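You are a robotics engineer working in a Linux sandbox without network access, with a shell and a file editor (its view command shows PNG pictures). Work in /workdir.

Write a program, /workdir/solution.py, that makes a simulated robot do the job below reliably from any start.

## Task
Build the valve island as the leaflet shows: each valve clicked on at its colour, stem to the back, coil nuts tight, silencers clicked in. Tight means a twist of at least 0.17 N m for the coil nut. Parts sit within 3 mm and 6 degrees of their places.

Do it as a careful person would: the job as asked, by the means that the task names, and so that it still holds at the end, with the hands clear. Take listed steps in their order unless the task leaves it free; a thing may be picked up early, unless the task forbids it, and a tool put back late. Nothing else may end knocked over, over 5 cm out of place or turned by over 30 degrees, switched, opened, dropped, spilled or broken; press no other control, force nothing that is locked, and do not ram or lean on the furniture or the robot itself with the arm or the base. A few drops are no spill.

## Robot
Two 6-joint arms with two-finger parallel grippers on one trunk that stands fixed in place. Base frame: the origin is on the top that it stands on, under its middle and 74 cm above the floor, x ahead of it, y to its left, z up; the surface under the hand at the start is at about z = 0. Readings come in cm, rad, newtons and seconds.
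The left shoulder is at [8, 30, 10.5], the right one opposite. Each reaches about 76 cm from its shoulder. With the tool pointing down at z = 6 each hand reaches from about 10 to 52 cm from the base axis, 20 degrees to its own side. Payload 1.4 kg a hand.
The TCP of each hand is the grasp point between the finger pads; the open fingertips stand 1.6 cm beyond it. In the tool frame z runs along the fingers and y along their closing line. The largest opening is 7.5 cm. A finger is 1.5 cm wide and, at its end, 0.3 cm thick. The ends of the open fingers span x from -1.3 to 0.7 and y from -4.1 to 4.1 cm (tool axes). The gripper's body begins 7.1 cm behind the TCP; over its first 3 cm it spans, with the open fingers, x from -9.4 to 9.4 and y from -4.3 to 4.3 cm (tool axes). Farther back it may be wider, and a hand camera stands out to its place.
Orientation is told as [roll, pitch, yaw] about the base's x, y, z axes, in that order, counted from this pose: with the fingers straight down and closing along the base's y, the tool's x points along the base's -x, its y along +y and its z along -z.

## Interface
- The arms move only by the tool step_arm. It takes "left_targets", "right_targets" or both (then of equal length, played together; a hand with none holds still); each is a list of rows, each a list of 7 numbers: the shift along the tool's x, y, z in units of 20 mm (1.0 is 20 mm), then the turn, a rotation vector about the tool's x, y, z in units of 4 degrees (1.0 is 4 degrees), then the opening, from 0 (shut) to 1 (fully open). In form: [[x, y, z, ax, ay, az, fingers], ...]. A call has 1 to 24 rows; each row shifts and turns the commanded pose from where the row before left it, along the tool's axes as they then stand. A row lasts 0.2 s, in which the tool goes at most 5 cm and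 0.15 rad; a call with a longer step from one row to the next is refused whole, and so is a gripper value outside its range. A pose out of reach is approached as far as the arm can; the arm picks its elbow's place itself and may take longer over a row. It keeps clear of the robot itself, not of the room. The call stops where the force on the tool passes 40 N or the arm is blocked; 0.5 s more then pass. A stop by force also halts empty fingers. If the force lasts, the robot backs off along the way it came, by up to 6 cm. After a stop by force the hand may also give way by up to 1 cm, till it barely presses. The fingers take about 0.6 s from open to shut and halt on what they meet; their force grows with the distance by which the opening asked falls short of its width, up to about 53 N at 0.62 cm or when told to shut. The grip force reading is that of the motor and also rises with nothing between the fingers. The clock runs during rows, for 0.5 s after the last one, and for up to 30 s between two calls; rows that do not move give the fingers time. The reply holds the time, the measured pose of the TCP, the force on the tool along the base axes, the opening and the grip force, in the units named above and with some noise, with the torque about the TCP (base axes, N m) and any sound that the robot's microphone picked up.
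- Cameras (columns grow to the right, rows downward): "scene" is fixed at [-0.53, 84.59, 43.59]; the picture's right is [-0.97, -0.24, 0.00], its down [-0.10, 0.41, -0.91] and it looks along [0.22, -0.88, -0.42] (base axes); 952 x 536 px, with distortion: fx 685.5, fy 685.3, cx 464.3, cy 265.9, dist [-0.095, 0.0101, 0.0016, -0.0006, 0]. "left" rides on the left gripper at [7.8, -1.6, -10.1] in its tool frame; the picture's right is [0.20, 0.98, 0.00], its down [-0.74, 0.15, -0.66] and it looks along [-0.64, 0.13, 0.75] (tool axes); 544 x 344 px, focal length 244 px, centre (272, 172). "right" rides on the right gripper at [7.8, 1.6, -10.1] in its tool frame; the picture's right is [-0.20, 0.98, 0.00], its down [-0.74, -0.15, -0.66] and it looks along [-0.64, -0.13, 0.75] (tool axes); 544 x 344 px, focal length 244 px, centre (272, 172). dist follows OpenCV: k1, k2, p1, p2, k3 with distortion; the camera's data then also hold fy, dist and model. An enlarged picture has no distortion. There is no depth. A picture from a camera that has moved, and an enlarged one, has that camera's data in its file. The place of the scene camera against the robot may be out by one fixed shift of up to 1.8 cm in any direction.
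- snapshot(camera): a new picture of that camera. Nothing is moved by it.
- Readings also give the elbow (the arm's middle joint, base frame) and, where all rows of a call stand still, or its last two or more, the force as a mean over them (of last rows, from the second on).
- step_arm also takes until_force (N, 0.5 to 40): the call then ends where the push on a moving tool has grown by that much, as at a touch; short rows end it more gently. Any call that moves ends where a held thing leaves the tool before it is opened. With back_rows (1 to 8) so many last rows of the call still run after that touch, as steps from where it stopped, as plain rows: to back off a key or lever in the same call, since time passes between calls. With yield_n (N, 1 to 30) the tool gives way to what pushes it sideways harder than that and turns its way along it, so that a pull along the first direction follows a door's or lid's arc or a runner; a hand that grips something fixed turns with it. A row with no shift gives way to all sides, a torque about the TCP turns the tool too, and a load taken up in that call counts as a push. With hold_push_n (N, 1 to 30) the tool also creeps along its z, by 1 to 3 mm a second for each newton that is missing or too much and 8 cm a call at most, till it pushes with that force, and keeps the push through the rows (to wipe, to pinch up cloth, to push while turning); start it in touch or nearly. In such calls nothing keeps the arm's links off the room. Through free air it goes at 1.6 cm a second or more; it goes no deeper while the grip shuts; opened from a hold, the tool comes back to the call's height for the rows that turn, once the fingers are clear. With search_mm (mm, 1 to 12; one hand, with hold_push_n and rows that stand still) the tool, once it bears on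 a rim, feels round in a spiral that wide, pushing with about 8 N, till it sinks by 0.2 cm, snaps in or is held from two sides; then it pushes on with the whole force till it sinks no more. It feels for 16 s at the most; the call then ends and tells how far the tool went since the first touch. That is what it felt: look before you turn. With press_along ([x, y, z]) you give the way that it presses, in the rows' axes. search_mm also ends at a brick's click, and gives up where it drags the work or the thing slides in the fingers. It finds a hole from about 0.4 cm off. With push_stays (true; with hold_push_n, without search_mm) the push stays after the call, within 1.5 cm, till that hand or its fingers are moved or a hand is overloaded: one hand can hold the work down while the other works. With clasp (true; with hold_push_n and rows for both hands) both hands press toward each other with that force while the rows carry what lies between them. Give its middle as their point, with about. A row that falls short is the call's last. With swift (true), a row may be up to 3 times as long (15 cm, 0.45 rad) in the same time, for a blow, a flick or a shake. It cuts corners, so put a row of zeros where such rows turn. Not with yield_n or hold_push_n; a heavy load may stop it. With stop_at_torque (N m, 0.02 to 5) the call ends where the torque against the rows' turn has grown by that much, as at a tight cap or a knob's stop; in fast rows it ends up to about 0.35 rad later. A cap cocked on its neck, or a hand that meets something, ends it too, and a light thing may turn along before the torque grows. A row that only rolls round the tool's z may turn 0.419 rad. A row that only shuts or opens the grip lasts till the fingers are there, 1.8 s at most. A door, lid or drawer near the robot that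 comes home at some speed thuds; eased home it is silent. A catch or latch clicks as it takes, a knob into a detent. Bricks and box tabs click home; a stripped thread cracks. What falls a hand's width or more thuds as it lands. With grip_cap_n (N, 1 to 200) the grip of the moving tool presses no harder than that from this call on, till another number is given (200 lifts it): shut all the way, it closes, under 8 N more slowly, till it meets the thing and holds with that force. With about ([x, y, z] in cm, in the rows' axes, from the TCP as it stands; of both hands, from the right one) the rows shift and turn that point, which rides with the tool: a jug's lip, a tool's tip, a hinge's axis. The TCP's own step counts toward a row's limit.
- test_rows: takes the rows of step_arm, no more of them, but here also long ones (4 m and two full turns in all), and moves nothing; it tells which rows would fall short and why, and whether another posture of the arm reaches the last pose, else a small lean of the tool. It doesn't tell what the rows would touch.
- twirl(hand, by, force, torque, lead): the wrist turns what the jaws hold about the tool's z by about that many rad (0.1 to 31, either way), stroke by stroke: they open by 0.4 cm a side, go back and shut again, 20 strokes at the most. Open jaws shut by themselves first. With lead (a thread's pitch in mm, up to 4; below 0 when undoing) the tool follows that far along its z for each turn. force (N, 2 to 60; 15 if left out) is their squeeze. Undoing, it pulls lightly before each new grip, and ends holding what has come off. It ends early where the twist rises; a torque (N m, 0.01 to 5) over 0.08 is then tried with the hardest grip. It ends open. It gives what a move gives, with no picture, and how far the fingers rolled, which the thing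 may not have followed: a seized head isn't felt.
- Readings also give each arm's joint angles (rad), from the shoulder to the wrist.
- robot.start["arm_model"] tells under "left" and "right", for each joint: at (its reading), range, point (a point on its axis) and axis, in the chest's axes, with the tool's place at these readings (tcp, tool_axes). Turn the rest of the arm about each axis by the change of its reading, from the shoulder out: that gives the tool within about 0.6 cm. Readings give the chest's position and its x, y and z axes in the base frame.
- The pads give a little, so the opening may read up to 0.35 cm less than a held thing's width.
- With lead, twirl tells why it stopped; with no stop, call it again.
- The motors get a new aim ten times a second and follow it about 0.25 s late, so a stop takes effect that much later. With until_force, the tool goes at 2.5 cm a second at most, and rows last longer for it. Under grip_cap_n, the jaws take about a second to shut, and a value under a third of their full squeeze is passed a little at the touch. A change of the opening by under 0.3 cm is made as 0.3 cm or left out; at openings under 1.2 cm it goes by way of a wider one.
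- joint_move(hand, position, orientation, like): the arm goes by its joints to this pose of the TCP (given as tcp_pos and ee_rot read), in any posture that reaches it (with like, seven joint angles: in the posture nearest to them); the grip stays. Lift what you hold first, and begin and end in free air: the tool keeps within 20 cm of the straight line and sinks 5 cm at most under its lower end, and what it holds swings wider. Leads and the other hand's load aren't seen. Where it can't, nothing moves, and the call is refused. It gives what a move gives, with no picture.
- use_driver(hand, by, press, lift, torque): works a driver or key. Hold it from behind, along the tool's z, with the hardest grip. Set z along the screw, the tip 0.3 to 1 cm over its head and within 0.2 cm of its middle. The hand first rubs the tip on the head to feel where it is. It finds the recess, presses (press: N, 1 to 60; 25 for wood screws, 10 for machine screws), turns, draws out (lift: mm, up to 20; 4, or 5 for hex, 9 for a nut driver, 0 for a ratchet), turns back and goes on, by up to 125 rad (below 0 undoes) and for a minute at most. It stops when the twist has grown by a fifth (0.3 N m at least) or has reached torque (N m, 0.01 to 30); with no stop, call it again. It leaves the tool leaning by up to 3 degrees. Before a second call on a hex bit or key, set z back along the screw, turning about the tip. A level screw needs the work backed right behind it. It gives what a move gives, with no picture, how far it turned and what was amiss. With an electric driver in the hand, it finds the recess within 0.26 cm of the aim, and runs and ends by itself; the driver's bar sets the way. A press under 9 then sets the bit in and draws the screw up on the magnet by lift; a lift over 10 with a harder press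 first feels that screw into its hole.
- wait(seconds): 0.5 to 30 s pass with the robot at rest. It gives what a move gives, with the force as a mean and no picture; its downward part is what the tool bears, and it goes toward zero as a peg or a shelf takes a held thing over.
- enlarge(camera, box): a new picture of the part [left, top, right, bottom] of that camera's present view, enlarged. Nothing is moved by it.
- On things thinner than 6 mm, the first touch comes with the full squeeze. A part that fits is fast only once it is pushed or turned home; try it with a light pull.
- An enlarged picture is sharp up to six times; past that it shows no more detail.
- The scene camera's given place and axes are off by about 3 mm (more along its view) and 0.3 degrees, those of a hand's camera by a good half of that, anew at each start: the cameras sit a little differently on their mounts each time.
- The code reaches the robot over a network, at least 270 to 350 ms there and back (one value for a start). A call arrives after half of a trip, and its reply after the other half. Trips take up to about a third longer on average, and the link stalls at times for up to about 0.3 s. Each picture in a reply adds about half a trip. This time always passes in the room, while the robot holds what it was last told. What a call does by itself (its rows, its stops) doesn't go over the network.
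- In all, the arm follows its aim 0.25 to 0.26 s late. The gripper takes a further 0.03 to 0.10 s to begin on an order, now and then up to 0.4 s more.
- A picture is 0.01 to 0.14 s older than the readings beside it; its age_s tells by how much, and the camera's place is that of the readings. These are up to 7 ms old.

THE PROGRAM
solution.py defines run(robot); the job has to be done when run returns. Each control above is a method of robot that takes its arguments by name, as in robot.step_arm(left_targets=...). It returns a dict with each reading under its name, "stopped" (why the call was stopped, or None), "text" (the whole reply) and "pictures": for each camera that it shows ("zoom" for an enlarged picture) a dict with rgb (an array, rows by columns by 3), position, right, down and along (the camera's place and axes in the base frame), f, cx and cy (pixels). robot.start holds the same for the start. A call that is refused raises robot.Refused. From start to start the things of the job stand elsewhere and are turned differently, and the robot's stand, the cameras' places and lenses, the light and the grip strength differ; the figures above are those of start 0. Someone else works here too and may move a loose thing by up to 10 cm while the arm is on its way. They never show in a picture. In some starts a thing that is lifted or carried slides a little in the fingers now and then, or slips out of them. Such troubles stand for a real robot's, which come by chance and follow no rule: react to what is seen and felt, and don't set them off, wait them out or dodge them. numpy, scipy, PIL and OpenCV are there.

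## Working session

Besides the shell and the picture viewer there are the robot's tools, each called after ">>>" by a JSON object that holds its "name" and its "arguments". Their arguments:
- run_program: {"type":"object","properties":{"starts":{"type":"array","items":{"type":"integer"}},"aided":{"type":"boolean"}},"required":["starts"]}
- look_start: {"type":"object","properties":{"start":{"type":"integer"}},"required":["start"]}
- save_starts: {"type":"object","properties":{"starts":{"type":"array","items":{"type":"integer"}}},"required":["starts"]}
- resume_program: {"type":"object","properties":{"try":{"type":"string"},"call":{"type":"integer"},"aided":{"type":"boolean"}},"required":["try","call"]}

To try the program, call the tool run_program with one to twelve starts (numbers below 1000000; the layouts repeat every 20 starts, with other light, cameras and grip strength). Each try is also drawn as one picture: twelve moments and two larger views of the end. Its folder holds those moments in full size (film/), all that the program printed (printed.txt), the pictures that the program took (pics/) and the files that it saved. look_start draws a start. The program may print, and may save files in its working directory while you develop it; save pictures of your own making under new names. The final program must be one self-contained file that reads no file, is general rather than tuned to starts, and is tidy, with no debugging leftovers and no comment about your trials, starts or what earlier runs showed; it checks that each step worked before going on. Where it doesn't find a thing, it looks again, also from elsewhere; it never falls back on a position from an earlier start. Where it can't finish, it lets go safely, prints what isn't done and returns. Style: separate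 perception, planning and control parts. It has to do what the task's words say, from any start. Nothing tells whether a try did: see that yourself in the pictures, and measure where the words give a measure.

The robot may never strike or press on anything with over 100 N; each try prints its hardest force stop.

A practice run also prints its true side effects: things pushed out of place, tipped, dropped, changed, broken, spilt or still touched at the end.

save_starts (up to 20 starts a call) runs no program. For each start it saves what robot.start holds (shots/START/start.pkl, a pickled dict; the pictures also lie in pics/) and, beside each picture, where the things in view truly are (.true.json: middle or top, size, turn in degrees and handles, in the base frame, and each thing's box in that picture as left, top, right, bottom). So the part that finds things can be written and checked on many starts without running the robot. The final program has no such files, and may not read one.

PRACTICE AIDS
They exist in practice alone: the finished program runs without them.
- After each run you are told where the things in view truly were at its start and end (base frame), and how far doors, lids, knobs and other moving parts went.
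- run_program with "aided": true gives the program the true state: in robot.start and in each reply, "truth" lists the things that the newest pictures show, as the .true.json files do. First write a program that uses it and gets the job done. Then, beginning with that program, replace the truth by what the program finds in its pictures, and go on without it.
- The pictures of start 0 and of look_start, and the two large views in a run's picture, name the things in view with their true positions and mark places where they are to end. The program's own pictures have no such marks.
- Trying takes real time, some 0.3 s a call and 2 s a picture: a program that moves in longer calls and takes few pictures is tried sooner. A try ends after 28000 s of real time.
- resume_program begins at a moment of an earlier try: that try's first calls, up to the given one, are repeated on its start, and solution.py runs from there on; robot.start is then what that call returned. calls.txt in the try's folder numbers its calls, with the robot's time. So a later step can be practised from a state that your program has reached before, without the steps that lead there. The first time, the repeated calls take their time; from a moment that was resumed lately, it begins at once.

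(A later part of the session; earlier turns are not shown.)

```bash
cd /workdir; cat src/h_control* src/i_skills*
```

```text
# ======================================================================================
# Control: moving an arm whose joints are soft and have friction
# ======================================================================================

LET_GO = 1.5
ROW_UNITS, ROW_GRAIN = np.repeat([2.0, 4 * DEG], 3), 0.005


class Trouble(Exception):
    """A step did not go as planned."""


class Barred(Trouble):
    """A move was not begun, as there is no room for it."""


class Friction:
    """How far each joint's aim leads it at rest: a bias, plus a band in the direction that it last moved."""

    BANDS = np.array([0.005, 0.016, 0.017, 0.018, 0.011, 0.013])

    def __init__(self):
        self.state = np.c_[np.zeros(6), self.BANDS]
        self.covariance = np.array([np.diag([0.3 * b, 0.3 * b]) ** 2 for b in self.BANDS])

    def lead(self, sides):
        return self.state[:, 0] + sides * self.state[:, 1]

    def side(self, lead):
        return np.clip((lead - self.state[:, 0]) / self.state[:, 1], -1, 1)

    def learn(self, lead, sides, sliding, travel):
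        for j, band in enumerate(self.BANDS):
            change = min(travel, 0.5) + 0.01
            P = self.covariance[j] + change * np.diag([0.4 * band, 0.2 * band]) ** 2
            row = np.array([1, sides[j]])
            miss = lead[j] - row @ self.state[j]
            if abs(sides[j]) == 1 and (sliding[j] or miss * sides[j] > 0):
                gain = P @ row / (row @ P @ row + 0.0007 ** 2)
                self.state[j] += gain * miss
                P = P - np.outer(gain, row @ P)
            self.state[j] = np.clip(self.state[j], (-3 * band, 0.4 * band), (3 * band, 2 * band))
            self.covariance[j] = P


class Arm:
    """One arm. Postures are readings of the joints; poses are true poses, as far as they are known."""

    def __init__(self, robot, hand, calibration):
        self.robot, self.hand, self.calibration = robot, hand, calibration
        self.chain, self.friction = calibration.chains[hand], Friction()
        self.opening, self.clicked, self.in_step = FULL_OPENING, False, False
        self.aim, self.trim = read_pose(robot.start, hand), np.eye(4)
        self._read(robot.start)

    def _read(self, reply):
        self.reply = reply
        self.q = self.chain.backward(read_pose(reply, self.hand))
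        self.width, self.twist = reply[self.hand + "_width"], reply[self.hand + "_torque"][2]
        self.clicked = self.clicked or "snap" in reply["text"] or "click" in reply["text"]

    @property
    def pose(self):
        return self.trim @ self.calibration.tool(self.hand, self.q)

    def posture(self, T):
        return self.calibration.leaning_posture(self.hand, inverse(self.trim) @ T)

    def trim_by(self, shot):
        """Takes the tool's pose from a shot, for as long as the hand stays near."""
        self.trim = shot.tool @ inverse(self.calibration.tool(self.hand, shot.q))

    def _rows(self, aims, opening):
        """The rows that lead from the commanded pose through others, rounded as the robot rounds them; and their end."""
        aim, rows = self.aim, []
        for T in aims:
            row = np.rint(to_step(inverse(aim) @ T) / ROW_UNITS / ROW_GRAIN) * ROW_GRAIN
            aim = aim @ from_step(row * ROW_UNITS)
            rows.append([*row.tolist(), opening / FULL_OPENING])
        return {self.hand + "_targets": rows}, aim

    def _play(self, aims, **options):
        """Plays commanded poses, one row each."""
        for first in range(0, len(aims), 24):
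            rows, end = self._rows(aims[first:first + 24], self.opening)
            reply = self.robot.step_arm(**rows, **options)
            self._read(reply)
            self.aim = end
            if reply["stopped"] or "out of reach" in reply["text"]:
                self.aim, self.in_step = self.chain.forward(self.q), False
                if "would meet" in reply["text"]:
                    self.chain.barred.append(self.q)
                raise Trouble("the %s arm was stopped: %s" % (self.hand, reply["stopped"] or "out of reach"))

    def _test(self, aims):
        """Asks the robot whether commanded poses keep clear of itself, also once a grip is opened; notes any that does not."""
        aims = aims[::-1][::len(aims) // 24 + 1][::-1]
        rows, _ = self._rows(aims, self.opening or min(FULL_OPENING, self.width + LET_GO))
        short = re.search(r"row (\d+): the arm would meet", self.robot.test_rows(**rows)["text"])
        if short:
            self.chain.barred.append(self.chain.backward(aims[int(short[1]) - 1]))
            raise Barred("the %s arm would meet the robot" % self.hand)

    def get_in_step(self):
        """Makes the commanded pose known, as it is not at first or after a stop. The hand must be in free air."""
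        if not self.in_step:
            position, orientation, like = (self.reply[self.hand + name] for name in ("_tcp_pos", "_ee_rot", "_joint angles"))
            aim = read_pose(self.reply, self.hand)
            try:
                self._read(self.robot.joint_move(hand=self.hand, position=position, orientation=orientation, like=like))
            except self.robot.Refused:
                return
            self.aim, self.in_step = aim, True

    def _aims(self, postures):
        """Commanded poses for joint aims, with no step longer than a row may be."""
        aims = [self.aim]
        for T in self.chain.forward(np.clip(postures, self.chain.limits[:, 0] + 0.003, self.chain.limits[:, 1] - 0.003)):
            distance, angle = separation(aims[-1], T)
            count = int(max(distance / 4.6, angle / 0.14)) + 1
            aims += [between(aims[-1], T, k / count) for k in range(1, count + 1)]
        return aims[1:]

    def follow(self, path, speed, rest=0, free=True, test=False):
        """Goes through postures at a speed in cm a row, with the aims leading by the joints' friction.

        Rest is a number of still rows at the end; free tells that the hand touches nothing; test has the way tried first.
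        """
        start, lead = self.q, self.chain.backward(self.aim) - self.q
        path = eased(self.chain, np.vstack([start, path]), speed)
        sides, anchor, aims = 0.7 * self.friction.side(lead), start, []
        for q in path:
            moving = np.abs(q - anchor) > 0.0006
            sides, anchor = np.where(moving, np.sign(q - anchor), sides), np.where(moving, q, anchor)
            aims.append(q + self.friction.lead(sides))
        aims = self._aims(np.array(aims))
        if test:
            self._test(aims)
        self._play(aims + aims[-1:] * rest)
        if free and self.in_step:
            travel = np.abs(np.diff(np.vstack([start, path]), axis=0)).sum(0)
            sliding = ((self.q - start) * sides > 0.001) | (travel > 0.1)
            self.friction.learn(self.chain.backward(self.aim) - self.q, sides, sliding, travel.max())

    def line(self, T, speed=1.5, **options):
        """Goes straight to a pose."""
        start = self.pose
        self.follow(self.posture([between(start, T, s) for s in np.linspace(0, 1, 7)[1:]]), speed, **options)

    def hop(self, shift):
        """Goes a short way in a single row, which can lead out of a posture that the robot does not allow."""
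        aims = [shifted(self.aim, shift)] * 2
        self._test(aims)
        self._play(aims)

    def settle(self, T, within, tries, vertical=0.3, worst=0.45):
        """Works the tool to a pose that is near, in pulses that just overcome the joints' friction.

        A miss in height counts by the share that vertical gives; one beyond the worst is trouble.
        """
        friction = copy.deepcopy(self.friction)
        for pulses_left in range(tries, -1, -1):
            start, error, way = self.q, self.posture(T) - self.q, T[:3, 3] - self.pose[:3, 3]
            miss = np.linalg.norm(way * (1, 1, vertical))
            if not pulses_left or miss < within and np.abs(error[3:]).max() < 0.012:
                break
            slope = self.chain.slope(start, np.zeros(3))
            error[3:] *= np.abs(error[3:]) > 0.008
            error[:3] = np.linalg.solve(slope[:3].T, way - error[3:] @ slope[3:])
            error[:3] *= np.abs(error[:3]) * np.linalg.norm(slope[:3], axis=1) > 0.02
            sides = np.sign(error)
            aims = self._aims(start + np.array([0.7 * error + self.friction.lead(sides)] * 3 + [error + self.friction.lead(0)]))
            self._play(aims)
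            self.friction.learn(self.chain.backward(aims[-2]) - self.q, sides, (self.q - start) * sides > 0.001, 0.03)
        if miss > within: log("    unsettled", way, tries, self.q)  #dev
        if np.linalg.norm(way) > 0.3:
            self.friction = friction
        if miss > worst:
            self.friction, self.in_step = Friction(), False
            raise Trouble("the %s hand does not get to its place" % self.hand)

    def press(self, T, force, point, rows=4):
        """Aims at a pose, and beyond it so far that a point of the tool presses with a force."""
        q = self.posture(T)
        push = self.chain.wind_up(q, force, point)
        aim = q + push + self.friction.lead(np.clip(push / 0.005, -1, 1))
        aims = self._aims(np.linspace(self.chain.backward(self.aim), aim, rows + 1)[1:])
        self._play(aims + aims[-1:])

    def relax(self):
        """Lets the joints' aims rest where the joints are."""
        aims = np.linspace(self.chain.backward(self.aim), self.q + self.friction.lead(0), 4)[1:]
        self._play(self._aims(aims))

    def fingers(self, opening, force=None):
        self.opening = float(np.clip(opening, 0, FULL_OPENING))
        options = {} if force is None else {"grip_cap_n": force}
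        self._play([self.aim] * 2, **options)


def eased(chain, path, speed):
    """Postures along a path, one a row, that start and end gently."""
    share = np.linspace(0, len(path) - 1, 8 * len(path))
    fine = np.array([np.interp(share, np.arange(len(path)), column) for column in path.T]).T
    steps = np.maximum(np.linalg.norm(np.diff(chain.forward(fine)[:, :3, 3], axis=0), axis=1),
                       25 * np.linalg.norm(np.diff(fine, axis=0), axis=1))
    along = np.r_[0, np.cumsum(steps + 1e-9)]
    count = int(along[-1] / speed) + min(4, 1 + int(2 * along[-1] / speed))
    pace = np.minimum(np.minimum(np.arange(count) + 1.5, count - np.arange(count)), 4)
    marks = np.cumsum(pace) / pace.sum() * along[-1]
    return np.array([np.interp(marks, along, column) for column in fine.T]).T


# ======================================================================================
# Control: looking, travelling, taking and setting down
# ======================================================================================

SURVEY = np.array([[0.5, -0.3, 1.9, 1.4, 2.3, -1.8], [0.5, 0, 1.7, 1.3, 1.1, 1.8], [0.2, 0, 1.7, 1.3, 0.9, 1.6],
                   [0, -0.3, 1.9, 1.4, 1.2, 1.3], [-0.5, 0, 1.5, 1.3, 1.3, 1.3], [-0.6, -0.1, 1.7, 1.4, 1.1, 1.8]])
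RISEN = np.array([0, 0, 1.55, 1.35, 1.57, 0])
TRAVEL_SPEED, SHUT, EMPTY, SLIPPED = 3.5, 0.4, 0.6, 0.45
FIRM_GRIP, SOFT_GRIP = 200, 14


class Worker:
    """The two arms with their cameras. One arm works at a time; the other is parked."""

    def __init__(self, robot):
        self.robot, self.calibration = robot, Calibration(robot.start)
        self.scene, self.random = Scene(self.calibration), np.random.default_rng(0)
        self.arms = {hand: Arm(robot, hand, self.calibration) for hand in HANDS}
        self.lenses = {hand: lens_of(robot.start["pictures"][hand]) for hand in HANDS}
        self.arm, self.balance, self.held = self.arms[HANDS[0]], {}, None

    def room(self, without=None):
        return Room(self.scene, self.arm.hand, {hand: arm.q for hand, arm in self.arms.items()}, without)

    def shoot(self, points=None):
        """Takes a picture; if points are given, one that is enlarged round them."""
        hand = self.arm.hand
        if points is None:
            picture = self.robot.snapshot(camera=hand)["pictures"][hand]
        else:
            box = zoom_box(self.lenses[hand], moved(inverse(self.calibration.camera(hand, self.arm.q)), points))
            picture = self.robot.enlarge(camera=hand, box=box)["pictures"]["zoom"]
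        shot = Shot(picture, hand, self.arm.width, self.calibration, self.balance.get(hand))
        if points is None:
            self.balance[hand] = shot.view.balance
        keep(shot, picture)  #dev
        return shot

    def use(self, hand):
        if hand != self.arm.hand:
            self.park()
            self.arm = self.arms[hand]

    def park(self):
        if np.abs(self.arm.q - PARKED).max() > 0.1:
            self.travel(PARKED)

    def travel(self, q, opening=None):
        """Takes the arm to a posture by a free route. The fingers change their opening once they are there."""
        arm = self.arm
        load = None if self.held is None else moved(self.held.grip, self.held.kind.shape.skin)
        arm.get_in_step()
        arm.trim = np.eye(4)
        path = self.room().route(arm.q, q, max(arm.width, opening or 0), load)
        if path is None:
            arm.chain.barred.append(q)
            raise Barred("no free route")
        arm.follow(path, TRAVEL_SPEED, rest=1, test=True)
        if opening not in (None, arm.opening):
            arm.fingers(opening)

    def hover(self, hand, tool, rise, opening=None):
        """Takes a hand to a height above a tool pose."""
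        self.use(hand)
        self.travel(self.calibration.leaning_posture(hand, shifted(tool, rise * Z)), opening)

    def rise(self, height):
        self.arm.line(shifted(self.arm.pose, height * Z), 1.0, rest=1, free=False)

    def look_at(self, points, distance, normals=None):
        """Takes a picture of points from the best viewpoint of either hand. Returns None if there is none."""
        views = []
        for hand, arm in self.arms.items():
            room = Room(self.scene, hand, dict.fromkeys(HANDS, PARKED))
            views.append((*room.viewpoint(arm.q, points, distance, self.random, normals), hand))
        _, q, hand = max(views, key=lambda view: view[0])
        if q is None:
            return None
        self.use(hand)
        self.travel(q, SHUT)
        shot = self.shoot()
        self.scene.sight_manifold(shot)
        return shot

    def _tour(self, postures, via):
        """Takes a picture in each posture; the arm comes and goes by way of another, and ends parked."""
        self.arm.opening = SHUT
        self.arm.get_in_step()
        self.arm.follow(via[None], TRAVEL_SPEED)
        for q in postures:
            self.arm.follow(q[None], TRAVEL_SPEED, rest=1)
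            yield self.shoot()
        self.arm.follow(np.array([via, PARKED]), TRAVEL_SPEED)

    def survey(self, jitter, hands):
        """Looks over the table with both hands, calibrates at least so many of them on the manifold and finds the parts."""
        scene, shots = self.scene, {}
        for hand, self.arm in self.arms.items():
            shots[hand] = list(self._tour(SURVEY + jitter * self.random.uniform(-1, 1, SURVEY.shape), RISEN))
        found = [hand for hand in HANDS if scene.find_manifold(shots[hand])]
        if not found:
            raise Trouble("the manifold was not found")
        for shot in sum((shots[hand] for hand in found), []):
            if shot.sighted is None:
                scene.sight_manifold(shot)
        for hand in sorted(HANDS, key=found.count):
            self.arm = self.arms[hand]
            for shot in self._tour(manifold_views(scene, hand), READY):
                shots[hand].append(shot)
                if hand in found:
                    scene.sight_manifold(shot)
                elif scene.find_manifold([shot]):
                    found.append(hand)
        if len(found) < hands:
            raise Trouble("the manifold was not seen by both hands")
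        shots = sum((shots[hand] for hand in found), [])
        log("survey", found, [s.sighted is not None for s in shots])  #dev
        scene.take_stock(shots)

    def find(self, kind):
        """Looks for a part that is missing, from ever new places."""
        scene, missing, shots = self.scene, self.scene.missing(kind), []
        near, fallen = scene.last_seen.pop(kind, (None, False))
        for place, centre in search_places(scene, near):
            shot = self.look_at(place + CROSS * (7, 7, 0), 25)
            if shot is not None:
                shots = [shot] + shots[:2]
                scene.search(shots, [kind], centre, fallen)
                log("find", kind.name, place, missing, scene.missing(kind))  #dev
                if scene.missing(kind) < missing:
                    scene.carve(shots)
                    return
        scene.last_seen[kind] = (near, True)
        raise Trouble("a %s was not found" % kind.name)

    def look_round(self, parts):
        """Looks again at parts and at the room round them, from two places each."""
        for part in parts:
            shots = [self.look_at(part.middle + CROSS * (4, 4, 0), 20, np.array([unit(Z + way)])) for way in (
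                self.random.uniform(-1, 1, 3) * (1, 1, 0) * np.array([[1], [-1]]))]
            self.scene.search(list(filter(None, shots)))
            self.scene.carve(filter(None, shots))
            self.locate(part)

    def read_label(self, coil):
        """Looks at the sides of a coil until it is plain which of them has the label."""
        for _ in range(6):
            if coil.label_known:
                return
            sides = coil.pose @ CUBE[coil.label >= min(-1.5, coil.label.max() - 1.2)]
            sides = sides[sides[:, 2, 0] < 0.7]
            shot = self.look_at((sides @ (-1.41, 0, COIL_HEIGHT / 2, 1))[:, :3], 15, -sides[:, :3, 0])
            if shot is not None:
                self.locate(coil)
            log("label", coil.label, math.degrees(math.atan2(coil.pose[1, 0], coil.pose[0, 0])) - 90, truth_of(coil))  #dev
        if not coil.label_known:
            raise Trouble("the label of a coil was not found")

    def locate(self, part):
        """Finds the pose of a part that lies under the hand."""
        shape = part.kind.shape
        shot = self.shoot(moved(part.pose, shape.middle + (shape.reach + 1.5) * CROSS))
        others = self.scene.surroundings(shot, part)
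        fit = fit_part(shot, shape, part.pose, resting_doubt(part.pose, 0.4, 6 * DEG), others)
        if part.mishaps or fit.quality < GOOD_PART:
            leaning = fit_leaning(shot, part.kind, part.pose, others)
            log("leaning %.2f %.2f" % (fit.quality, leaning.quality), to_step(leaning.pose @ inverse(fit.pose))[3:] / DEG)  #dev
            fit = leaning if leaning.quality > max(fit.quality, GOOD_PART) + 0.08 else fit
        show(shot, fit, part.kind.name)  #dev
        if fit.quality < GOOD_PART:
            log("locate failed %.2f %.2f" % (fit.quality, fit.share), part.middle, truth_of(part))  #dev
            self.scene.forget(part, part.middle, part.mishaps > 0)
            raise Trouble("the %s is not where it was" % part.kind.name)
        part.pose, part.quality = fit.pose, fit.quality
        if part.kind is COIL:
            part.weigh_label(shot, others)

    def _opening(self, part, tool, width):
        """The widest opening for which there is room round a grasp."""
        room, q = self.room(part), self.calibration.posture(self.arm.hand, tool)[None]
        openings = np.minimum(width + np.array([2.0, 1.5, 1.1, LEAST_GAP]), FULL_OPENING)
        clear = np.array([room.around(q, opening)[0, 0] for opening in openings])
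        return openings[np.argmax(clear >= min(0.35, clear.max() - 0.05))]

    def take(self, move):
        """Goes over a part, makes sure of where it is, grips it and lifts it."""
        self.use(move.hand)
        arm, part = self.arm, move.part
        rise, grasp = rise_over(part.kind, part.pose), inverse(part.pose) @ move.tool
        self.hover(move.hand, move.tool, rise, self._opening(part, move.tool, move.width))
        self.locate(part)
        tool = nearest_tool(part.kind, part.pose, inverse(grasp), move.tool)
        log("take", part.kind.name, move.hand, "shift", (tool - move.tool)[:3, 3], "tilt %d" % math.degrees(math.acos(-tool[2, 2])), "open %.1f" % arm.opening, "q %.2f" % part.quality, truth_of(part), "->", move.place.y)  #dev
        if separation(tool, move.tool)[0] > 0.8 or separation(tool, move.tool)[1] > 12 * DEG:
            raise Trouble("the %s has moved" % part.kind.name)
        arm.line(shifted(tool, rise * Z), test=True)
        arm.settle(shifted(tool, rise * Z), 0.35, tries=3, worst=0.6)
        arm.line(tool, 1.0, rest=1, test=True)
        arm.settle(tool, 0.15, tries=5, vertical=0.5)
        overlap = moved(part.pose, part.kind.shape.corners)[:, 2].max() - moved(tool, FINGER_TIP * Z)[2]
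        sink = max(0, OVERLAP - 0.1 - overlap) + 0.15 * min(part.mishaps, 2)
        if sink > 0:
            arm.line(shifted(tool, -sink * Z), 0.3, rest=1, free=False)
        miss = (arm.pose - tool)[:3, 3]  #dev
        arm.fingers(0, SOFT_GRIP if part.kind is GASKET else FIRM_GRIP)
        log("  at grasp", miss, "width", arm.width, move.width, arm.reply[arm.hand + "_grasp_force"])  #dev
        if abs(arm.width - move.width + 0.1) > 0.4:
            part.upset()
            raise Trouble("the %s was not gripped well" % part.kind.name)
        part.grip, part.width, self.held = inverse(grasp), arm.width, part
        self.rise(rise)
        self.see_grip()

    def see_grip(self, shot=None):
        """Measures how the held part sits in the fingers."""
        part = self.held
        if abs(self.arm.width - part.width) > SLIPPED:
            raise Trouble("the %s has slipped" % part.kind.name)
        shot = shot or self.shoot(moved(self.arm.pose @ part.grip, part.kind.shape.middle + 1.3 * part.kind.shape.reach * CROSS))
        part.grip = self.scene.fit_held(shot, part)

    def release(self, pose, rise, seat=None):
        """Lets go of the held part, which then lies at a pose or on a seat, and rises."""
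        arm, part = self.arm, self.held
        arm.relax()
        arm.fingers(min(self._opening(part, arm.pose, arm.width), arm.width + LET_GO))
        part.pose, part.seat, part.grip, self.held = pose, seat, None, None
        self.rise(rise)

    def set_down(self, move):
        self.hover(move.hand, move.put, move.place.rise)
        self.see_grip()
        tool = nearest_tool(self.held.kind, move.place.pose, self.held.grip, move.put)
        self.arm.line(shifted(tool, -0.15 * Z), 0.8, rest=1, free=False, test=True)
        self.release(move.place.pose, move.place.rise)

    def lay_down(self):
        """Gets rid of the held part without dropping it."""
        move = plan_lay_down(self.scene, self.held, self.arm.hand, self.arm.pose, self.random)
        if move is None:
            raise Trouble("there is no room to lay the %s down" % self.held.kind.name)
        self.set_down(move)
        self.scene.forget(move.part, move.part.middle, True)

    def recover(self):
        """After trouble: notes a part that has slipped, frees empty fingers and gets into free air."""
        arm, part = self.arm, self.held
        if part is not None:
            arm.fingers(0)
            if arm.width < EMPTY:
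                self.held = None
                self.scene.forget(part, moved(arm.pose @ part.grip, part.kind.body), True)
        elif arm.opening < SHUT:
            arm.fingers(arm.width + 1.2)
        if self.room().clearance(arm.q, arm.width)[0] < 0.8:
            self._back_off()
        arm.get_in_step()
        if self.held is not None and abs(arm.width - part.width) > SLIPPED:
            part.grip, part.width = self.scene.fit_slid(self.shoot(), part), arm.width
            self.lay_down()
        elif self.held is not None:
            self.see_grip()

    def _back_off(self):
        """Rises into free air; in one hop, and also to a side, if the robot itself is in the way."""
        arm, room = self.arm, self.room()
        least = min(0, room.joint_margin(arm.pose, 0))
        if room.joint_margin(arm.pose, 3.5) >= least:
            with contextlib.suppress(Trouble):
                arm.line(shifted(arm.pose, 3.5 * Z), 1.0, rest=1, free=False, test=True)
                return
        for shift in 3.5 * Z + 2.5 * np.array([0 * X, X, -X, Y, -Y]):
            if room.joint_margin(shifted(arm.pose, shift), 0) >= least:
                with contextlib.suppress(Trouble):
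                    arm.hop(shift)
                    return
```

```bash
cd /workdir; cat src/b_models* src/c_vision*; cat dev/logp.py; cat dev/build.sh dev/sum.sh dev/rb.sh dev/m.sh
```

```text
# ======================================================================================
# Models of the things. Each has its origin at the middle of its foot, z up and x to the back.
# ======================================================================================

COLOURS = ("red", "yellow", "blue")
STATIONS = (5.8, 0.0, -5.8)
PORTS = (10.85, -10.85)
DECK = 2.6
PIN_PITCH, PIN_HEIGHT = 2.1, 1.2
GASKET_HEIGHT = 0.4
VALVE_HEIGHT, STEM_X, STEM_TOP = 3.0, 1.0, 6.7
VALVE_TOP = DECK + GASKET_HEIGHT + VALVE_HEIGHT
COIL_HEIGHT, NUT_HEIGHT = 2.8, 1.3
SPIGOT, SILENCER_HEIGHT = 1.4, 5.0
POSTS, POST_TOP = (6.0, 0.0, -6.0), 1.4
SOCKETS, SOCKET_FLOOR = (-12.0, -17.0), 0.4
LEAFLET_SLOPE = 1.9
FINGER_TIP, PAD, FULL_OPENING = 1.6, 0.9 * Z, 7.5


def manifold_shape(colours):
    solids = [box("metal", (-3.6, 3.6), (-12.4, 12.4), (0, DECK)),
              box("metal", (-1.6, 1.6), (-14.4, 14.4), (0, 0.4), weight=0),
              cylinder("any", (-3.6, PORTS[0], 1.5), 0.8, 2.0, -X, weight=0)]
    solids += [cylinder("steel", (0, y, 0.4), 0.6, 0.6, weight=0) for y in (13.5, -13.5)]
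    marks = [disc("any", (0, y, DECK), 0.65) for y in PORTS]
    for y, colour in zip(STATIONS, colours):
        solids += [cylinder("steel", (x, y, DECK), 0.25, PIN_HEIGHT, weight=0) for x in (-PIN_PITCH, PIN_PITCH)]
        marks += [disc("any", (x, y, DECK), 0.3) for x in (-1, 0, 1)]
        marks += [box(colour, (-3.61, -3.0), (y - 1.5, y + 1.5), (1.1, DECK + 0.01))]
    return Shape(solids, marks)


def valve_shape(colour):
    solids = [box(colour, (-2.8, 2.8), (-1.6, 1.6), (1.0, VALVE_HEIGHT), bevel=0.05),
              box("metal", (-2.8, 2.8), (-1.6, 1.6), (0, 1.0), bevel=0.05),
              cylinder("steel", (STEM_X, 0, VALVE_HEIGHT), 0.45, 2.7, rims=()),
              cylinder("steel", (STEM_X, 0, STEM_TOP - 1), 0.4, 1, rims=(0.97,))]
    for y in (0.8, -0.8):
        solids += [cylinder("any", (-2.0, y, VALVE_HEIGHT), 0.48, 0.35, weight=0),
                   cylinder("any", (-2.0, y, VALVE_HEIGHT + 0.35), 0.42, 0.43, side="black", rims=(1,))]
    return Shape(solids)


def finger_shape(sign):
    """A finger in the tool's frame, with its pad at y = 0."""
    tip = [(x, sign * y, z) for x, y, z in (
        (0.6, 0, 1.6), (0.6, 0.25, 1.6), (-0.7, 0, 1.6), (-0.7, 0.25, 1.6),
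        (0.65, 0, -0.7), (0.65, 0.75, -0.7), (-2.7, 0, -0.7), (-2.7, 0.75, -0.7))]
    blade = tip[4:] + [(x, sign * y, z) for x, y, z in (
        (0.7, 0.3, -6.0), (0.7, 2.3, -6.0), (-5.6, 0.3, -4.0), (-5.6, 1.7, -4.0), (-6, 0.3, -6.0), (-6, 2.3, -6.0))]
    root = [(x, sign * y, z) for y in (0.3, 2.3) for x, z in (
        (0.7, -6.0), (0.7, -7.2), (-5.6, -4.0), (-9.4, -5.6), (-9.4, -7.2))]
    return Shape([polytope("finger", corners) for corners in (tip, blade, root)])


TABLE = Shape([box("mat", (-30, 90), (-120, 120), (-5, 0), weight=0)])
TRUNK = Shape([cylinder("any", (0, 0, 0), 5.2, 7), cylinder("any", (0, 0, 0), 3.7, 60, unit(Z - 0.25 * X))])
ARM_BASE = Shape([box("any", (-3.5, 3.5), (-10.3, 10.3), (0, 8.3))])
RACK = Shape([box("white", (-2.4, 2.4), (-9.5, 9.5), (0, 0.6)), box("white", (-2.4, 2.4), (-19.5, -9.5), (0, 1.8))]
             + [box("white", (-1.8, 1.8), (y - 0.8, y + 0.8), (0.6, POST_TOP), weight=0) for y in POSTS],
             [disc("any", (0, y, 1.8), 0.6) for y in SOCKETS])
FINGERS = {sign: finger_shape(sign) for sign in (1, -1)}
PALM = Shape([box("finger", (-9.4, 0.8), (-4.3, 4.3), (-9.4, -6.4)),
              box("finger", (-9.3, -7.0), (-2.0, 2.0), (-11.4, -9.4)),
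              cylinder("finger", (-4.4, 0, -21), 3.0, 11.6)])


def hand_bodies(tool, width):
    return [(PALM, tool)] + [(FINGERS[s], tool @ frame(Y * s * width / 2)) for s in (1, -1)]


def spins(count):
    return np.array([turned(Z * 2 * math.pi * k / count) for k in range(count)])


# Where a part belongs on the manifold: x and z; how far above that it first meets its guides, is safely on them,
# and is meant to be let go; the most that the tool may lean; and the push in N that takes it home.
Seat = collections.namedtuple("Seat", "x z entry caught drop tilt push")

# Where a part can be gripped: point, closing axis, width, how far the fingertips may pass the point, how far they
# may be off to a side, and what it costs to choose this.
Pinch = collections.namedtuple("Pinch", "point axis width depths aside cost")


class Kind:
    """A sort of part.

    ways: the turns after which it can rest, each with the yaw after which it looks the same again
    usual: how many of these ways occur unless it has fallen
    steady: the numbers of the ways in which it may be set down
    alike: the turns about its own z that change nothing
    stored: its height above the table where the rack holds it
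    """

    def __init__(self, name, colour, shape, ways, usual, steady, alike, pinches, seat, stored=None):
        self.name, self.colour, self.shape, self.stored = name, colour, shape, stored
        self.usual, self.steady = usual, steady
        self.alike, self.pinches, self.seat = spins(alike), pinches, seat
        self.round = alike > 4
        self.body = shape.solids[0].middle
        self.rests = [(self._resting(turn), period) for turn, period in ways]

    def seated(self, y, above=0.0):
        """Its pose on the manifold at a station or port."""
        return frame((self.seat.x, y, self.seat.z + above))

    def _resting(self, turn):
        R = rotation(turn)
        return frame(np.r_[-(R @ self.body)[:2], -(self.shape.corners @ R.T)[:, 2].min()], R)


FULL, HALF, QUARTER, UPRIGHT = 2 * math.pi, math.pi, math.pi / 2, np.zeros(3)
TIPS = (UPRIGHT, X * QUARTER, -X * QUARTER, Y * QUARTER, -Y * QUARTER, X * HALF)
GASKET = Kind("gasket", "black",
              Shape([box("black", (-2.8, 2.8), (-1.5, 1.5), (0, GASKET_HEIGHT))],
                    [disc("any", (x, 0, GASKET_HEIGHT), 0.3, weight=0.3) for x in (-PIN_PITCH, -1, 0, 1, PIN_PITCH)]),
              [(UPRIGHT, HALF), (X * QUARTER, HALF)], 1, [0], 2,
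              [Pinch((0, 0, 0.2), Y, 3.0, (0.1, 0.3, 0.5), 0, 0), Pinch((0, 0, 0.2), X, 5.6, (0.1, 0.3, 0.5), 0, 2.5)],
              Seat(0, DECK, PIN_HEIGHT, 0.95, 0.9, 0.45, 0), stored=POST_TOP)
VALVES = {colour: Kind(colour + " valve", colour, valve_shape(colour),
                       [(tip, FULL) for tip in TIPS[:5]], 3, range(5), 1,
                       [Pinch((0, 0, 1.6), Y, 3.2, (0.6, 1.1), 0, 0), Pinch((0, 0, 1.5), X, 5.6, (0.2, 0.6, 1.1), 0.7, 0.3)],
                       Seat(0, DECK + GASKET_HEIGHT, PIN_HEIGHT - GASKET_HEIGHT, 0.55, 0, 0.3, 33))
          for colour in COLOURS}
COIL = Kind("coil", "black",
            Shape([box("black plastic", (-1.4, 1.4), (-1.4, 1.4), (0, COIL_HEIGHT))],
                  [disc("hole", (0, 0, COIL_HEIGHT), 0.56, weight=0.4), disc("hole", (0, 0, 0), 0.56, -Z, weight=0.4),
                   box("any", (-1.41, 1.41), (-1.1, 1.1), (0.95, 1.85), weight=0),
                   box("any", (-1.1, 1.1), (-1.41, 1.41), (0.95, 1.85), weight=0)]),
            [(tip, QUARTER) for tip in TIPS], 1, range(6), 1,
            [Pinch((0, 0, 1.4), axis, 2.8, (0.3, 0.9), 0.6, 0) for axis in (X, Y)],
            Seat(STEM_X, VALVE_TOP, STEM_TOP - VALVE_HEIGHT, 0.8, 0, 0.3, 0))
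CUBE = np.array([frame(COIL.body) @ turned(tip) @ spin @ frame(-COIL.body) for tip in TIPS for spin in spins(4)])
CUBE_FLIPPED = 20
NUT = Kind("coil nut", "brass",
           Shape([cylinder("polished brass", (0, 0, 0.1), 1.22, NUT_HEIGHT - 0.2, side="knurl", rims=(0,)),
                  cylinder("polished brass", (0, 0, 0), 1.125, NUT_HEIGHT, rims=(1,))],
                 [disc("any", (0, 0, NUT_HEIGHT), 0.48)]),
           [(UPRIGHT, 0), (X * QUARTER, HALF)], 1, [0], 24, [Pinch((0, 0, 0.65), Y, 2.4, (-0.15, 0.1, 0.35), 0, 0)],
           Seat(STEM_X, VALVE_TOP + COIL_HEIGHT, STEM_TOP - VALVE_HEIGHT - COIL_HEIGHT, 0.8, 0, 0.15, 22))
SILENCER = Kind("silencer", "orange",
                Shape([cylinder("sinter", (0, 0, SPIGOT + 0.57), 0.9, SILENCER_HEIGHT - SPIGOT - 0.77),
                       cylinder("sinter", (0, 0, SILENCER_HEIGHT - 0.2), 0.7, 0.199, rims=(1,), weight=0.5),
                       cylinder("black", (0, 0, SPIGOT), 0.95, 0.57, rims=(0,)), cylinder("black", (0, 0, 0), 0.5, SPIGOT)]),
                [(UPRIGHT, 0), (Y * QUARTER, FULL), (Y * HALF, 0)], 2, [1, 2], 36,
                [Pinch((0, 0, 3.5), Y, 1.8, (0.5, 1.1), 0, 0), Pinch((0, 0, 2.5), Z, 5.0, (0.2, 0.6), 0.4, 0.3)],
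                Seat(0, DECK - SPIGOT, SPIGOT, 0.7, 0, 0.95, 33), stored=SOCKET_FLOOR)
NEEDED = {GASKET: 3, **{kind: 1 for kind in VALVES.values()}, COIL: 3, NUT: 3, SILENCER: 2}


# ======================================================================================
# Perception: pictures, colours, and fitting a model to a picture
# ======================================================================================

MAT_TINT = np.exp([-0.30, 0.0, -0.12])


def ramp(value, zero, one):
    return np.clip((value - zero) / (one - zero), 0, 1)


class Colours:
    """How well colours, scaled so that the mat has brightness 1, agree with each material."""

    VIVID, PALE = (0.1, 0.4), (0.08, 0.18)
    HUES = {"red": (1, 12, VIVID), "orange": (37, 5, VIVID), "brass": (50, 13, VIVID), "yellow": (47, 8, VIVID),
            "blue": (214, 16, VIVID), "mat": (153, 18, PALE)}

    def __init__(self, rgb):
        hsv = cv2.cvtColor(np.ascontiguousarray(rgb, np.float32), cv2.COLOR_RGB2HSV)
        self.hue, self.value = hsv[..., 0], hsv[..., 2]
        self.chroma = hsv[..., 1] * self.value / (self.value + 0.06)

    def _tinted(self, hue, width, chroma):
        return ramp(np.abs((self.hue - hue + 180) % 360 - 180), 2 * width, width) * ramp(self.chroma, *chroma)

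    def like(self, material):
        if material == "yellow":
            washed_out = self._tinted(57, 13, (0.1, 0.27)) * ramp(self.value, 1.15, 1.4)
            return np.maximum(self._tinted(*self.HUES[material]), washed_out)
        if material in self.HUES:
            return self._tinted(*self.HUES[material])
        if material == "polished brass":
            return np.maximum(self.like("brass"), self.like("glare"))
        if material == "sinter":
            return np.maximum(self.like("orange"), self.like("brass") * ramp(self.value, 1.1, 0.8))
        if material == "glare":
            return ramp(self.value, 1.3, 1.6) * ramp(self.chroma, 0.4, 0.3)
        if material == "hole":
            return ramp(self.value, 1.2, 0.7)
        if material in ("black", "finger"):
            return ramp(self.value, 1.1, 0.55) * ramp(self.chroma * self.value, 0.2, 0.09)
        if material == "sheen":
            return np.maximum(self.like("black"), ramp(self.value, 1.9, 1.4) * ramp(self.chroma, 0.22, 0.15))
        if material == "knurl":
            return np.maximum(ramp(np.abs(self.hue - 65), 50, 30), ramp(self.value, 0.5, 0.25))
        if material == "steel":
            return 1 - 0.6 * self.like("mat")
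        if material in ("deck", "white"):
            return ramp(self.value, 0.45, 0.8) * ramp(self.chroma, 0.22, 0.12)
        return np.ones_like(self.value)


class View:
    """A picture with its lens; the camera's pose is kept apart from it."""

    def __init__(self, picture, balance=None):
        self.f, self.centre = picture["f"], np.array([picture["cx"], picture["cy"]])
        rgb = picture["rgb"].astype(np.float32)
        overexposed = (rgb[..., 0] > 248) & (rgb[..., 2] < 0.7 * rgb[..., 1])
        rgb[overexposed, 0] = np.maximum(rgb[overexposed, 0], rgb[overexposed, 1] / 0.87)
        self.size = np.array(rgb.shape[1::-1])
        self.balance = self._mat_colour(rgb, balance)
        self.rgb = rgb / self.balance

    @staticmethod
    def _mat_colour(rgb, fallback):
        pixels = rgb[::4, ::4].reshape(-1, 3)
        log = np.log(pixels + 1)
        a, b = log[:, 0] - log[:, 1], log[:, 1] - log[:, 2]
        mat = pixels[(a < -0.18) & (a > -0.5) & (b > -0.03) & (b < 0.25) & (pixels[:, 1] > 40)]
        if len(mat) < 0.04 * len(pixels):
            return np.full(3, 115, np.float32) if fallback is None else fallback
        tint = np.median(mat / mat[:, 1:2], axis=0) / MAT_TINT
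        return (tint * np.percentile(mat[:, 1], 65)).astype(np.float32)

    def project(self, points):
        return self.centre + self.f * points[..., :2] / np.maximum(points[..., 2:], 1e-3)

    def rays(self, pixels):
        rays = np.c_[(np.atleast_2d(pixels) - self.centre) / self.f, np.ones(len(np.atleast_2d(pixels)))]
        return rays / np.linalg.norm(rays, axis=1, keepdims=True)

    def inside(self, pixels, margin=0):
        return ((pixels > margin) & (pixels < self.size - margin)).all(-1)

    def sample(self, pixels, image=None):
        grid = (pixels - 0.5).astype(np.float32)
        return cv2.remap(self.rgb if image is None else image, grid[..., 0], grid[..., 1],
                         cv2.INTER_LINEAR, borderMode=cv2.BORDER_REPLICATE)


class Edges:
    """A model's edges in one view, and how well the picture supports them at each sideways offset."""

    SIDE = 2

    def __init__(self, view, camera, shape, pose, scene, search, count):
        self.view, self.camera = view, camera
        self._choose(shape, pose, [(shape, pose)] + list(scene), count)
        if len(self.points):
            self._measure(int(np.clip(search, 3, 40)))

    def _choose(self, shape, pose, bodies, count):
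        view, local = self.view, inverse(self.camera) @ pose
        eye = inverse(local)[:3, 3]
        spacing = 5 * np.linalg.norm(eye - shape.middle) / view.f
        parts = [(*s.outline(eye, spacing), s.weight) for s in shape.visible if s.weight]
        points, tangents = np.vstack([p[0] for p in parts]), np.vstack([p[1] for p in parts])
        weights = np.concatenate([np.full(len(p[0]), p[2]) for p in parts])
        seen = moved(local, points)
        pixels = view.project(seen)
        along = view.project(seen + 0.01 * tangents @ local[:3, :3].T) - pixels
        normals = along[:, ::-1] * (1, -1) / (np.linalg.norm(along, axis=1, keepdims=True) + 1e-9)
        aslant = np.linalg.norm(np.cross(tangents @ local[:3, :3].T, seen), axis=1) / np.linalg.norm(seen, axis=1)
        keep = np.flatnonzero(view.inside(pixels, 4) & (seen[:, 2] > 2))
        if len(keep) > 3 * count:
            keep = keep[np.linspace(0, len(keep) - 1, 3 * count).astype(int)]
        points, weights, seen, pixels, normals = (a[keep] for a in (points, weights, seen, pixels, normals))
        distance, slack = np.linalg.norm(seen, axis=1), 0.7 / np.maximum(aslant[keep], 0.4)
        gap = np.maximum(1.5, 0.06 * view.f / distance)[:, None] * normals
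        probes = np.vstack([pixels + k * gap for k in (-1, 1, -2.5, 2.5)])
        depth, what = cast(bodies, self.camera[:3, 3], view.rays(probes) @ self.camera[:3, :3].T)
        depth, what = depth.reshape(4, -1) - distance, what.reshape(4, -1, 3)
        own = what[..., 0] == 0
        hidden = np.where(own, depth < -slack, depth < -0.25)
        touching = own[:2] & (np.abs(depth[:2]) < slack)
        good = touching.any(0) & ~hidden[:2].any(0) & ~(hidden[2:] & ~own[2:]).any(0) & (what[0] != what[1]).any(1)
        good = np.flatnonzero(good)
        sides = np.c_[materials(bodies, what[0, good]), materials(bodies, what[1, good])]
        faint = np.isin(sides, ("mirror", "mat")).all(1)
        keep, sides = good[~faint], sides[~faint]
        self.points, self.pixels, self.normals, self.sides = points[keep], pixels[keep], normals[keep], sides
        self.weights = weights[keep] * np.where(sides[:, 0] == sides[:, 1], 0.5, 1.0)

    def _measure(self, search):
        self.search, k = search, self.SIDE
        offsets = np.arange(-search - k, search + k + 1)
        line = self.pixels[:, None] + offsets[:, None] * self.normals[:, None]
        along = self.normals[:, None, ::-1] * (1, -1)
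        rgb = np.mean([self.view.sample(line + t * along) for t in (-1.5, 0, 1.5)], axis=0)
        step = rgb[:, k + 1:1 - k] - rgb[:, k - 1:-1 - k]
        grey = step.mean(2, keepdims=True)
        change = np.sqrt(grey[..., 0] ** 2 + 2 * ((step - grey) ** 2).sum(2))
        contrast = change / (rgb[:, k:-k].mean(2) + 0.4)
        colours = Colours(rgb)
        first, second = np.ones((2, *rgb.shape[:2]), np.float32)
        for material in np.unique(self.sides):
            like = colours.like(material)
            for side, store in enumerate((first, second)):
                rows = self.sides[:, side] == material
                store[rows] = like[rows]
        right_way = (0.1 + 0.9 * first[:, :-2 * k]) * (0.1 + 0.9 * second[:, 2 * k:])
        wrong_way = (0.1 + 0.9 * first[:, 2 * k:]) * (0.1 + 0.9 * second[:, :-2 * k])
        agreement = np.sqrt(right_way) * np.minimum(1, right_way / wrong_way)
        before, here, after = change[:, :-2], change[:, 1:-1], change[:, 2:]
        peak = np.pad((here >= before) & (here > after), ((0, 0), (1, 1)))
        fraction = np.pad(0.5 * (after - before) / (2 * here - before - after + 1e-9), ((0, 0), (1, 1)))
        self.offsets = np.arange(-search, search + 1) + np.where(peak, fraction, 0)
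        self.scores = peak * agreement * contrast ** 2 / (contrast ** 2 + 0.07 ** 2) * self.view.inside(line[:, k:-k], 2)

    def linearised(self, pose):
        """Each edge point's sideways offset at a pose, and its change with a small step of the pose."""
        local = inverse(self.camera) @ pose
        seen = moved(local, self.points)
        slope = np.c_[self.normals, -(self.normals * seen[:, :2]).sum(1) / seen[:, 2]] * self.view.f / seen[:, 2:]
        slope = slope @ local[:3, :3]
        return ((self.view.project(seen) - self.pixels) * self.normals).sum(1), np.c_[slope, np.cross(self.points, slope)]

    def support(self, offsets, blur):
        """Summed support of rows of offsets."""
        smooth = cv2.GaussianBlur(self.scores.astype(np.float32), (2 * int(3 * blur) + 1, 1), blur,
                                  borderType=cv2.BORDER_CONSTANT)
        smooth = np.pad(np.minimum(smooth * blur * 2.5, 1), ((0, 0), (1, 1))) * self.weights[:, None]
        index = np.clip(np.rint(offsets).astype(np.int32) + self.search + 1, 0, 2 * self.search + 2)
        return smooth[np.arange(len(smooth)), index].sum(-1)

    def nearest(self, offsets, blur):
        """The best picture edge near each offset: the way to it and its worth."""
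        miss = self.offsets - offsets[:, None]
        worth = self.scores * np.exp(-0.5 * (miss / blur) ** 2)
        rows, best = np.arange(len(worth)), worth.argmax(1)
        return miss[rows, best], worth[rows, best]


class Fit:
    """A fitted pose, the covariance of a small step from it, and the share of its edges that were found."""

    def __init__(self, pose, covariance, quality=0.0, count=0, edges=None):
        self.pose, self.covariance, self.quality, self.count, self.edges = pose, covariance, quality, count, edges
        self.share = 0.0


def best_step(edges, pose, covariance, random):
    """Searches the likely steps from a pose for the one that the picture supports best."""
    offsets, slope = edges.linearised(pose)
    information = np.linalg.inv(covariance)
    reach = np.sqrt(np.mean(np.sum(slope @ covariance * slope, axis=1)))
    steps = random.multivariate_normal(np.zeros(6), covariance, 1200, method="cholesky")
    steps[0] = 0
    blur = max(1.0, reach / 3)
    while True:
        worth = edges.support(offsets + steps @ slope.T, blur) - 0.004 * edges.weights.sum() * np.sum(
            steps @ information * steps, axis=1)
        elite = steps[np.argsort(-worth)[:12]]
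        if blur <= 1.0:
            return elite[0]
        local = np.linalg.inv(information + slope.T @ slope / (len(slope) * 0.4 * blur ** 2))
        steps = np.repeat(elite, 40, axis=0) + random.multivariate_normal(np.zeros(6), local, 480, method="cholesky")
        steps[::40] = elite
        blur = max(1.0, blur / 1.5)


def fit_model(view, camera, shape, expected, covariance, scene, start=None, count=300):
    """Fits a shape's pose to a view, given where it is expected and the other bodies in the scene."""
    random = np.random.default_rng(0)
    information = np.linalg.inv(covariance)
    pose, open_range = expected if start is None else start, covariance
    result = Fit(expected, covariance)
    for attempt in range(3):
        local = inverse(camera) @ pose
        pixel = np.linalg.norm(moved(local, shape.middle)) / view.f
        reach = math.sqrt(open_range.diagonal()[:3].max() + open_range.diagonal()[3:].max() * shape.reach ** 2) / pixel
        edges = Edges(view, camera, shape, pose, scene, 2.2 * reach + 3, count)
        if len(edges.points) < 12:
            return result
        before = pose
        if attempt < 2:
            pose = pose @ from_step(best_step(edges, pose, open_range, random))
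        for blur in (2.0, 1.5, 1.2, 1.0, 1.0):
            offsets, slope = edges.linearised(pose)
            miss, worth = edges.nearest(offsets, blur)
            weight = worth * edges.weights / (0.6 ** 2 + (0.015 / pixel) ** 2) / max(1, len(miss) / 40)
            normal = information + slope.T @ (slope * weight[:, None])
            pull = slope.T @ (weight * miss) + information @ to_step(inverse(pose) @ expected)
            pose = pose @ from_step(np.linalg.solve(normal, pull))
        offsets, slope = edges.linearised(pose)
        worth = edges.nearest(offsets, max(1.2, 0.04 / pixel))[1]
        result = Fit(pose, np.linalg.inv(normal), worth @ edges.weights / edges.weights.sum(), len(worth), edges)
        change = np.abs(offsets - edges.linearised(before)[0]).mean()
        if change < 1.0:
            break
        open_range = np.linalg.inv(information + slope.T @ slope / (len(slope) * (0.3 * change + 1) ** 2))
    return result

import builtins,pickle,time,os
np.set_printoptions(precision=2,suppress=True,linewidth=170)
_LOG=open('log.txt','w');_T0=time.time();DEV=dict(n=0,truth=[],robot=None,calls=0,time=0)
def log(*a): builtins.print('[%d c%d p%d]'%(DEV['time'],DEV['calls'],DEV['n']),*a,file=_LOG,flush=True)
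DUMP=True
_init=Scene.__init__
def _spy_init(self,*a): _init(self,*a);DEV['scene']=self
Scene.__init__=_spy_init
class Spy:
    def __init__(s,r): s._r=r;s.start=r.start;s.Refused=r.Refused;DEV['robot']=s
    def __getattr__(s,n):
        f=getattr(s._r,n)
        def g(**k):
            DEV['calls']+=1;r=f(**k);DEV['time']=r.get('time_s',DEV['time'])
            if r.get('pictures'): DEV['truth']=r.get('truth') or []
            if r.get('stopped'): log('   STOPPED',n,r['stopped'])
            for l in r['text'].split('\n'):
                if n=="twirl" and not l.startswith(("left_","right_","chest","time")) or "heard" in l.lower() or 'click' in l or 'thud' in l or ('reach' in l and 'every row' not in l): log('   TEXT',l[:200])
            return r
        return g
def keep(shot,picture):
    DEV['n']+=1;shot.n=DEV['n'];shot.fits=[];shot.truth=DEV['truth'];shot.picture=picture
_NAMES={'black gasket':'gasket','solenoid coil':'coil'}
def truth_of(part,pose=None):
    c=moved(part.pose if pose is None else pose,part.kind.shape.middle)
    o=[o for o in DEV['truth'] if _NAMES.get(o['name'],o['name'])==part.kind.name]
    if not o: return ''
    o=min(o,key=lambda o:np.linalg.norm(c-o['centre']))
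    return 'TRUTH %s yaw %s tilt %s err %s'%(o['centre'],o['yaw'],o['tilt'],c-o['centre'])
def show(shot,fit,name='manifold'):
    if not hasattr(shot,'n'): return
    if DUMP: pickle.dump(dict(n=shot.n,pic={**shot.picture,'rgb':cv2.imencode('.png',shot.picture['rgb'])[1]},balance=shot.view.balance,camera=shot.camera,tool=shot.tool,width=shot.width,name=name,pose=fit.pose,q=fit.quality,
        colours=DEV['scene'].colours,manifold=DEV['scene'].manifold,parts=[(p.kind.name,p.pose if p.grip is None else shot.tool@p.grip) for p in DEV['scene'].parts]),open('fits.pkl','ab'))
    view=shot.view;shot.fits.append(fit)
    im=np.clip(view.rgb*view.balance,0,255).astype(np.uint8)[:,:,::-1].copy()
    for f in shot.fits:
        e=f.edges
        if e is None: continue
        px=view.project(moved(inverse(e.camera)@f.pose,e.points));w=e.nearest(e.linearised(f.pose)[0],1.5)[1]
        for p,k in zip(px,w): cv2.circle(im,(int((p[0]-.5)*16),int((p[1]-.5)*16)),12,(0,255,0) if k>.4 else (255,0,255),-1,cv2.LINE_AA,4)
    cv2.imwrite('f%03d.jpg'%shot.n,im[::-1,::-1],[1,90])
def save_state(w,name):
    sc=w.scene
    pickle.dump(dict(calls=DEV['calls'],n=DEV['n'],cal=w.calibration.__dict__|{'chains':{h:c.__dict__ for h,c in w.calibration.chains.items()}},hand=w.arm.hand,last=[(k.name,v) for k,v in sc.last_seen.items()],colours=sc.colours,rack=sc.rack,unseen=np.packbits(sc.clutter.unseen),balance=w.balance,
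        parts=[p.__dict__|{'kind':p.kind.name} for p in sc.parts],arms={h:{k:v for k,v in a.__dict__.items() if k in('opening','in_step','aim','q','width')}|{'fr':a.friction.__dict__} for h,a in w.arms.items()},
        lens={h:{k:v for k,v in w.lenses[h].items()} for h in HANDS}),open('state_%s.pkl'%name,'wb'))
    log('STATE',name)
def load_state(w,data):
    c=pickle.loads(data);sc=w.scene
    for h,d in c['cal'].pop('chains').items(): w.calibration.chains[h].__dict__.update(d)
    w.calibration.__dict__.update(c['cal']);sc.colours=c['colours'];sc.manifold_shape=manifold_shape(sc.colours);sc.rack=c['rack']
    sc.clutter.unseen=np.unpackbits(c['unseen'])[:sc.clutter.unseen.size].reshape(sc.clutter.unseen.shape)>0;w.balance=c['balance'];w.lenses=c['lens']
    K={k.name:k for k in NEEDED}
    for d in c['parts']:
        p=Part(K[d['kind']],None,0);m=d.pop('mounted',False);p.__dict__.update(d);p.firm=d.get("firm",d.get("tight") and d.get("seat") is not None);p.seat=min(STATIONS,key=lambda y:abs(y-(inverse(sc.manifold)@p.pose)[1,3])) if m else p.seat;p.kind=K[d['kind']];p.label=np.r_[p.label,[-9.]*(24-len(p.label))];sc.parts.append(p)
        if p.grip is not None: w.held=p
    for h,d in c['arms'].items(): w.arms[h].friction.__dict__.update(d.pop('fr'));w.arms[h].__dict__.update(d)
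    w.arm=w.arms[c.get('hand',max(HANDS,key=lambda h:np.abs(w.arms[h].q-PARKED).max()))];sc.last_seen={K[k]:v for k,v in c.get('last',[])}
    DEV['calls']=c['calls'];DEV['n']=c['n']
def resumed(robot,path):
    import copy
    data=STATE_DATA
    w=Fitter.__new__(Fitter);w.robot=robot=Spy(robot);cal=w.calibration=Calibration.__new__(Calibration);cal.chains={h:Chain.__new__(Chain) for h in HANDS}
    w.scene=Scene(cal);w.random=np.random.default_rng(0);w.held=None;w.arms={};w.gauges=collections.defaultdict(TwistGauge)
    for h in HANDS:
        a=w.arms[h]=Arm.__new__(Arm);a.robot=robot;a.hand=h;a.calibration=cal;a.chain=cal.chains[h];a.friction=Friction();a.clicked=False;a.trim=np.eye(4);a.reply=robot.start;a.twist=0
    load_state(w,data);return w
def err(w,arm,seat):
    P=arm.pose@w.held.grip;T=nearest_tool(w.held.kind,seat,w.held.grip,arm.pose)@w.held.grip
    return to_step(inverse(T)@P)*(1,1,1,57,57,57)*([1]*6 if T[0,0]>0 else [-1,-1,1,-1,-1,1])

_run=run
_Job_init=Job.__init__
def _job_init(self,robot):
    if 'STATE_DATA' in globals():
        self.fitter=resumed(robot._r,'');self.robot=self.fitter.robot;self.scene=self.fitter.scene;self.attempt=0
        self.survey=lambda:None
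        if 'prepare' in globals(): prepare(self)
    else: _Job_init(self,robot)
Job.__init__=_job_init
def run(robot):
    _run(Spy(robot))
    log('END','real %d s'%(time.time()-_T0),'cpu %d'%time.process_time())
#!/bin/bash
# build.sh: final program.  build.sh extra...: development program with logging and extras
cd /workdir
if [ $# -eq 0 ]; then cat src/[a-z]_*.py | grep -v '#dev$' > solution.py; else cat src/[a-z]_*.py "$@" > solution.py; fi
python -m py_compile solution.py
#!/bin/bash
# sum.sh run : troubles of each start
for d in /workdir/runs/$1*; do echo "== $(basename $d): $(tail -1 $d/printed.txt | cut -c1-200) | $(grep END $d/log.txt | cut -c1-60)"; grep -E "TROUBLE|STOPPED|thud|TEXT.*reach" $d/log.txt | grep -v "every row" | cut -c1-170 | head -${2:-12}; done
#!/bin/bash
# rb.sh run state extra.py : build a resuming program
cd /workdir;d=$(ls -d runs/$1*|head -1)
python - $d/state_$2.pkl <<'P' > /tmp/state.py
import sys,zlib,base64,pickle
b=open(sys.argv[1],'rb').read();print('import zlib,base64\nSTATE_DATA=zlib.decompress(base64.b64decode(%r))'%base64.b64encode(zlib.compress(b)));print(sys.argv[1],'call',pickle.loads(b)['calls'],file=sys.stderr)
P
dev/build.sh dev/logp.py /tmp/state.py dev/$3
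#!/bin/bash
# m.sh run cols n1 n2 ... : sheet of fitted pictures
d=$(ls -d /workdir/runs/$1* | head -1); c=$2; shift 2
python - $d $c "$@" <<'P'
import sys,cv2,numpy as np,glob,os
d=sys.argv[1];c=int(sys.argv[2]);ims=[]
for n in sys.argv[3:]:
    f=d+'/f%03d.jpg'%int(n) if n.isdigit() else d+'/'+n
    im=cv2.imread(f)
    if im is None: print('no',f);continue
    cv2.putText(im,n,(3,14),0,.5,(0,0,0),3);cv2.putText(im,n,(3,14),0,.5,(255,255,255),1);ims.append(im)
H=max(i.shape[0] for i in ims);W=max(i.shape[1] for i in ims)
ims=[cv2.copyMakeBorder(i,0,H-i.shape[0],0,W-i.shape[1],0) for i in ims]
while len(ims)%c: ims.append(ims[0]*0)
cv2.imwrite('/workdir/v/a.png',np.vstack([np.hstack(ims[i:i+c]) for i in range(0,len(ims),c)]))
P
```

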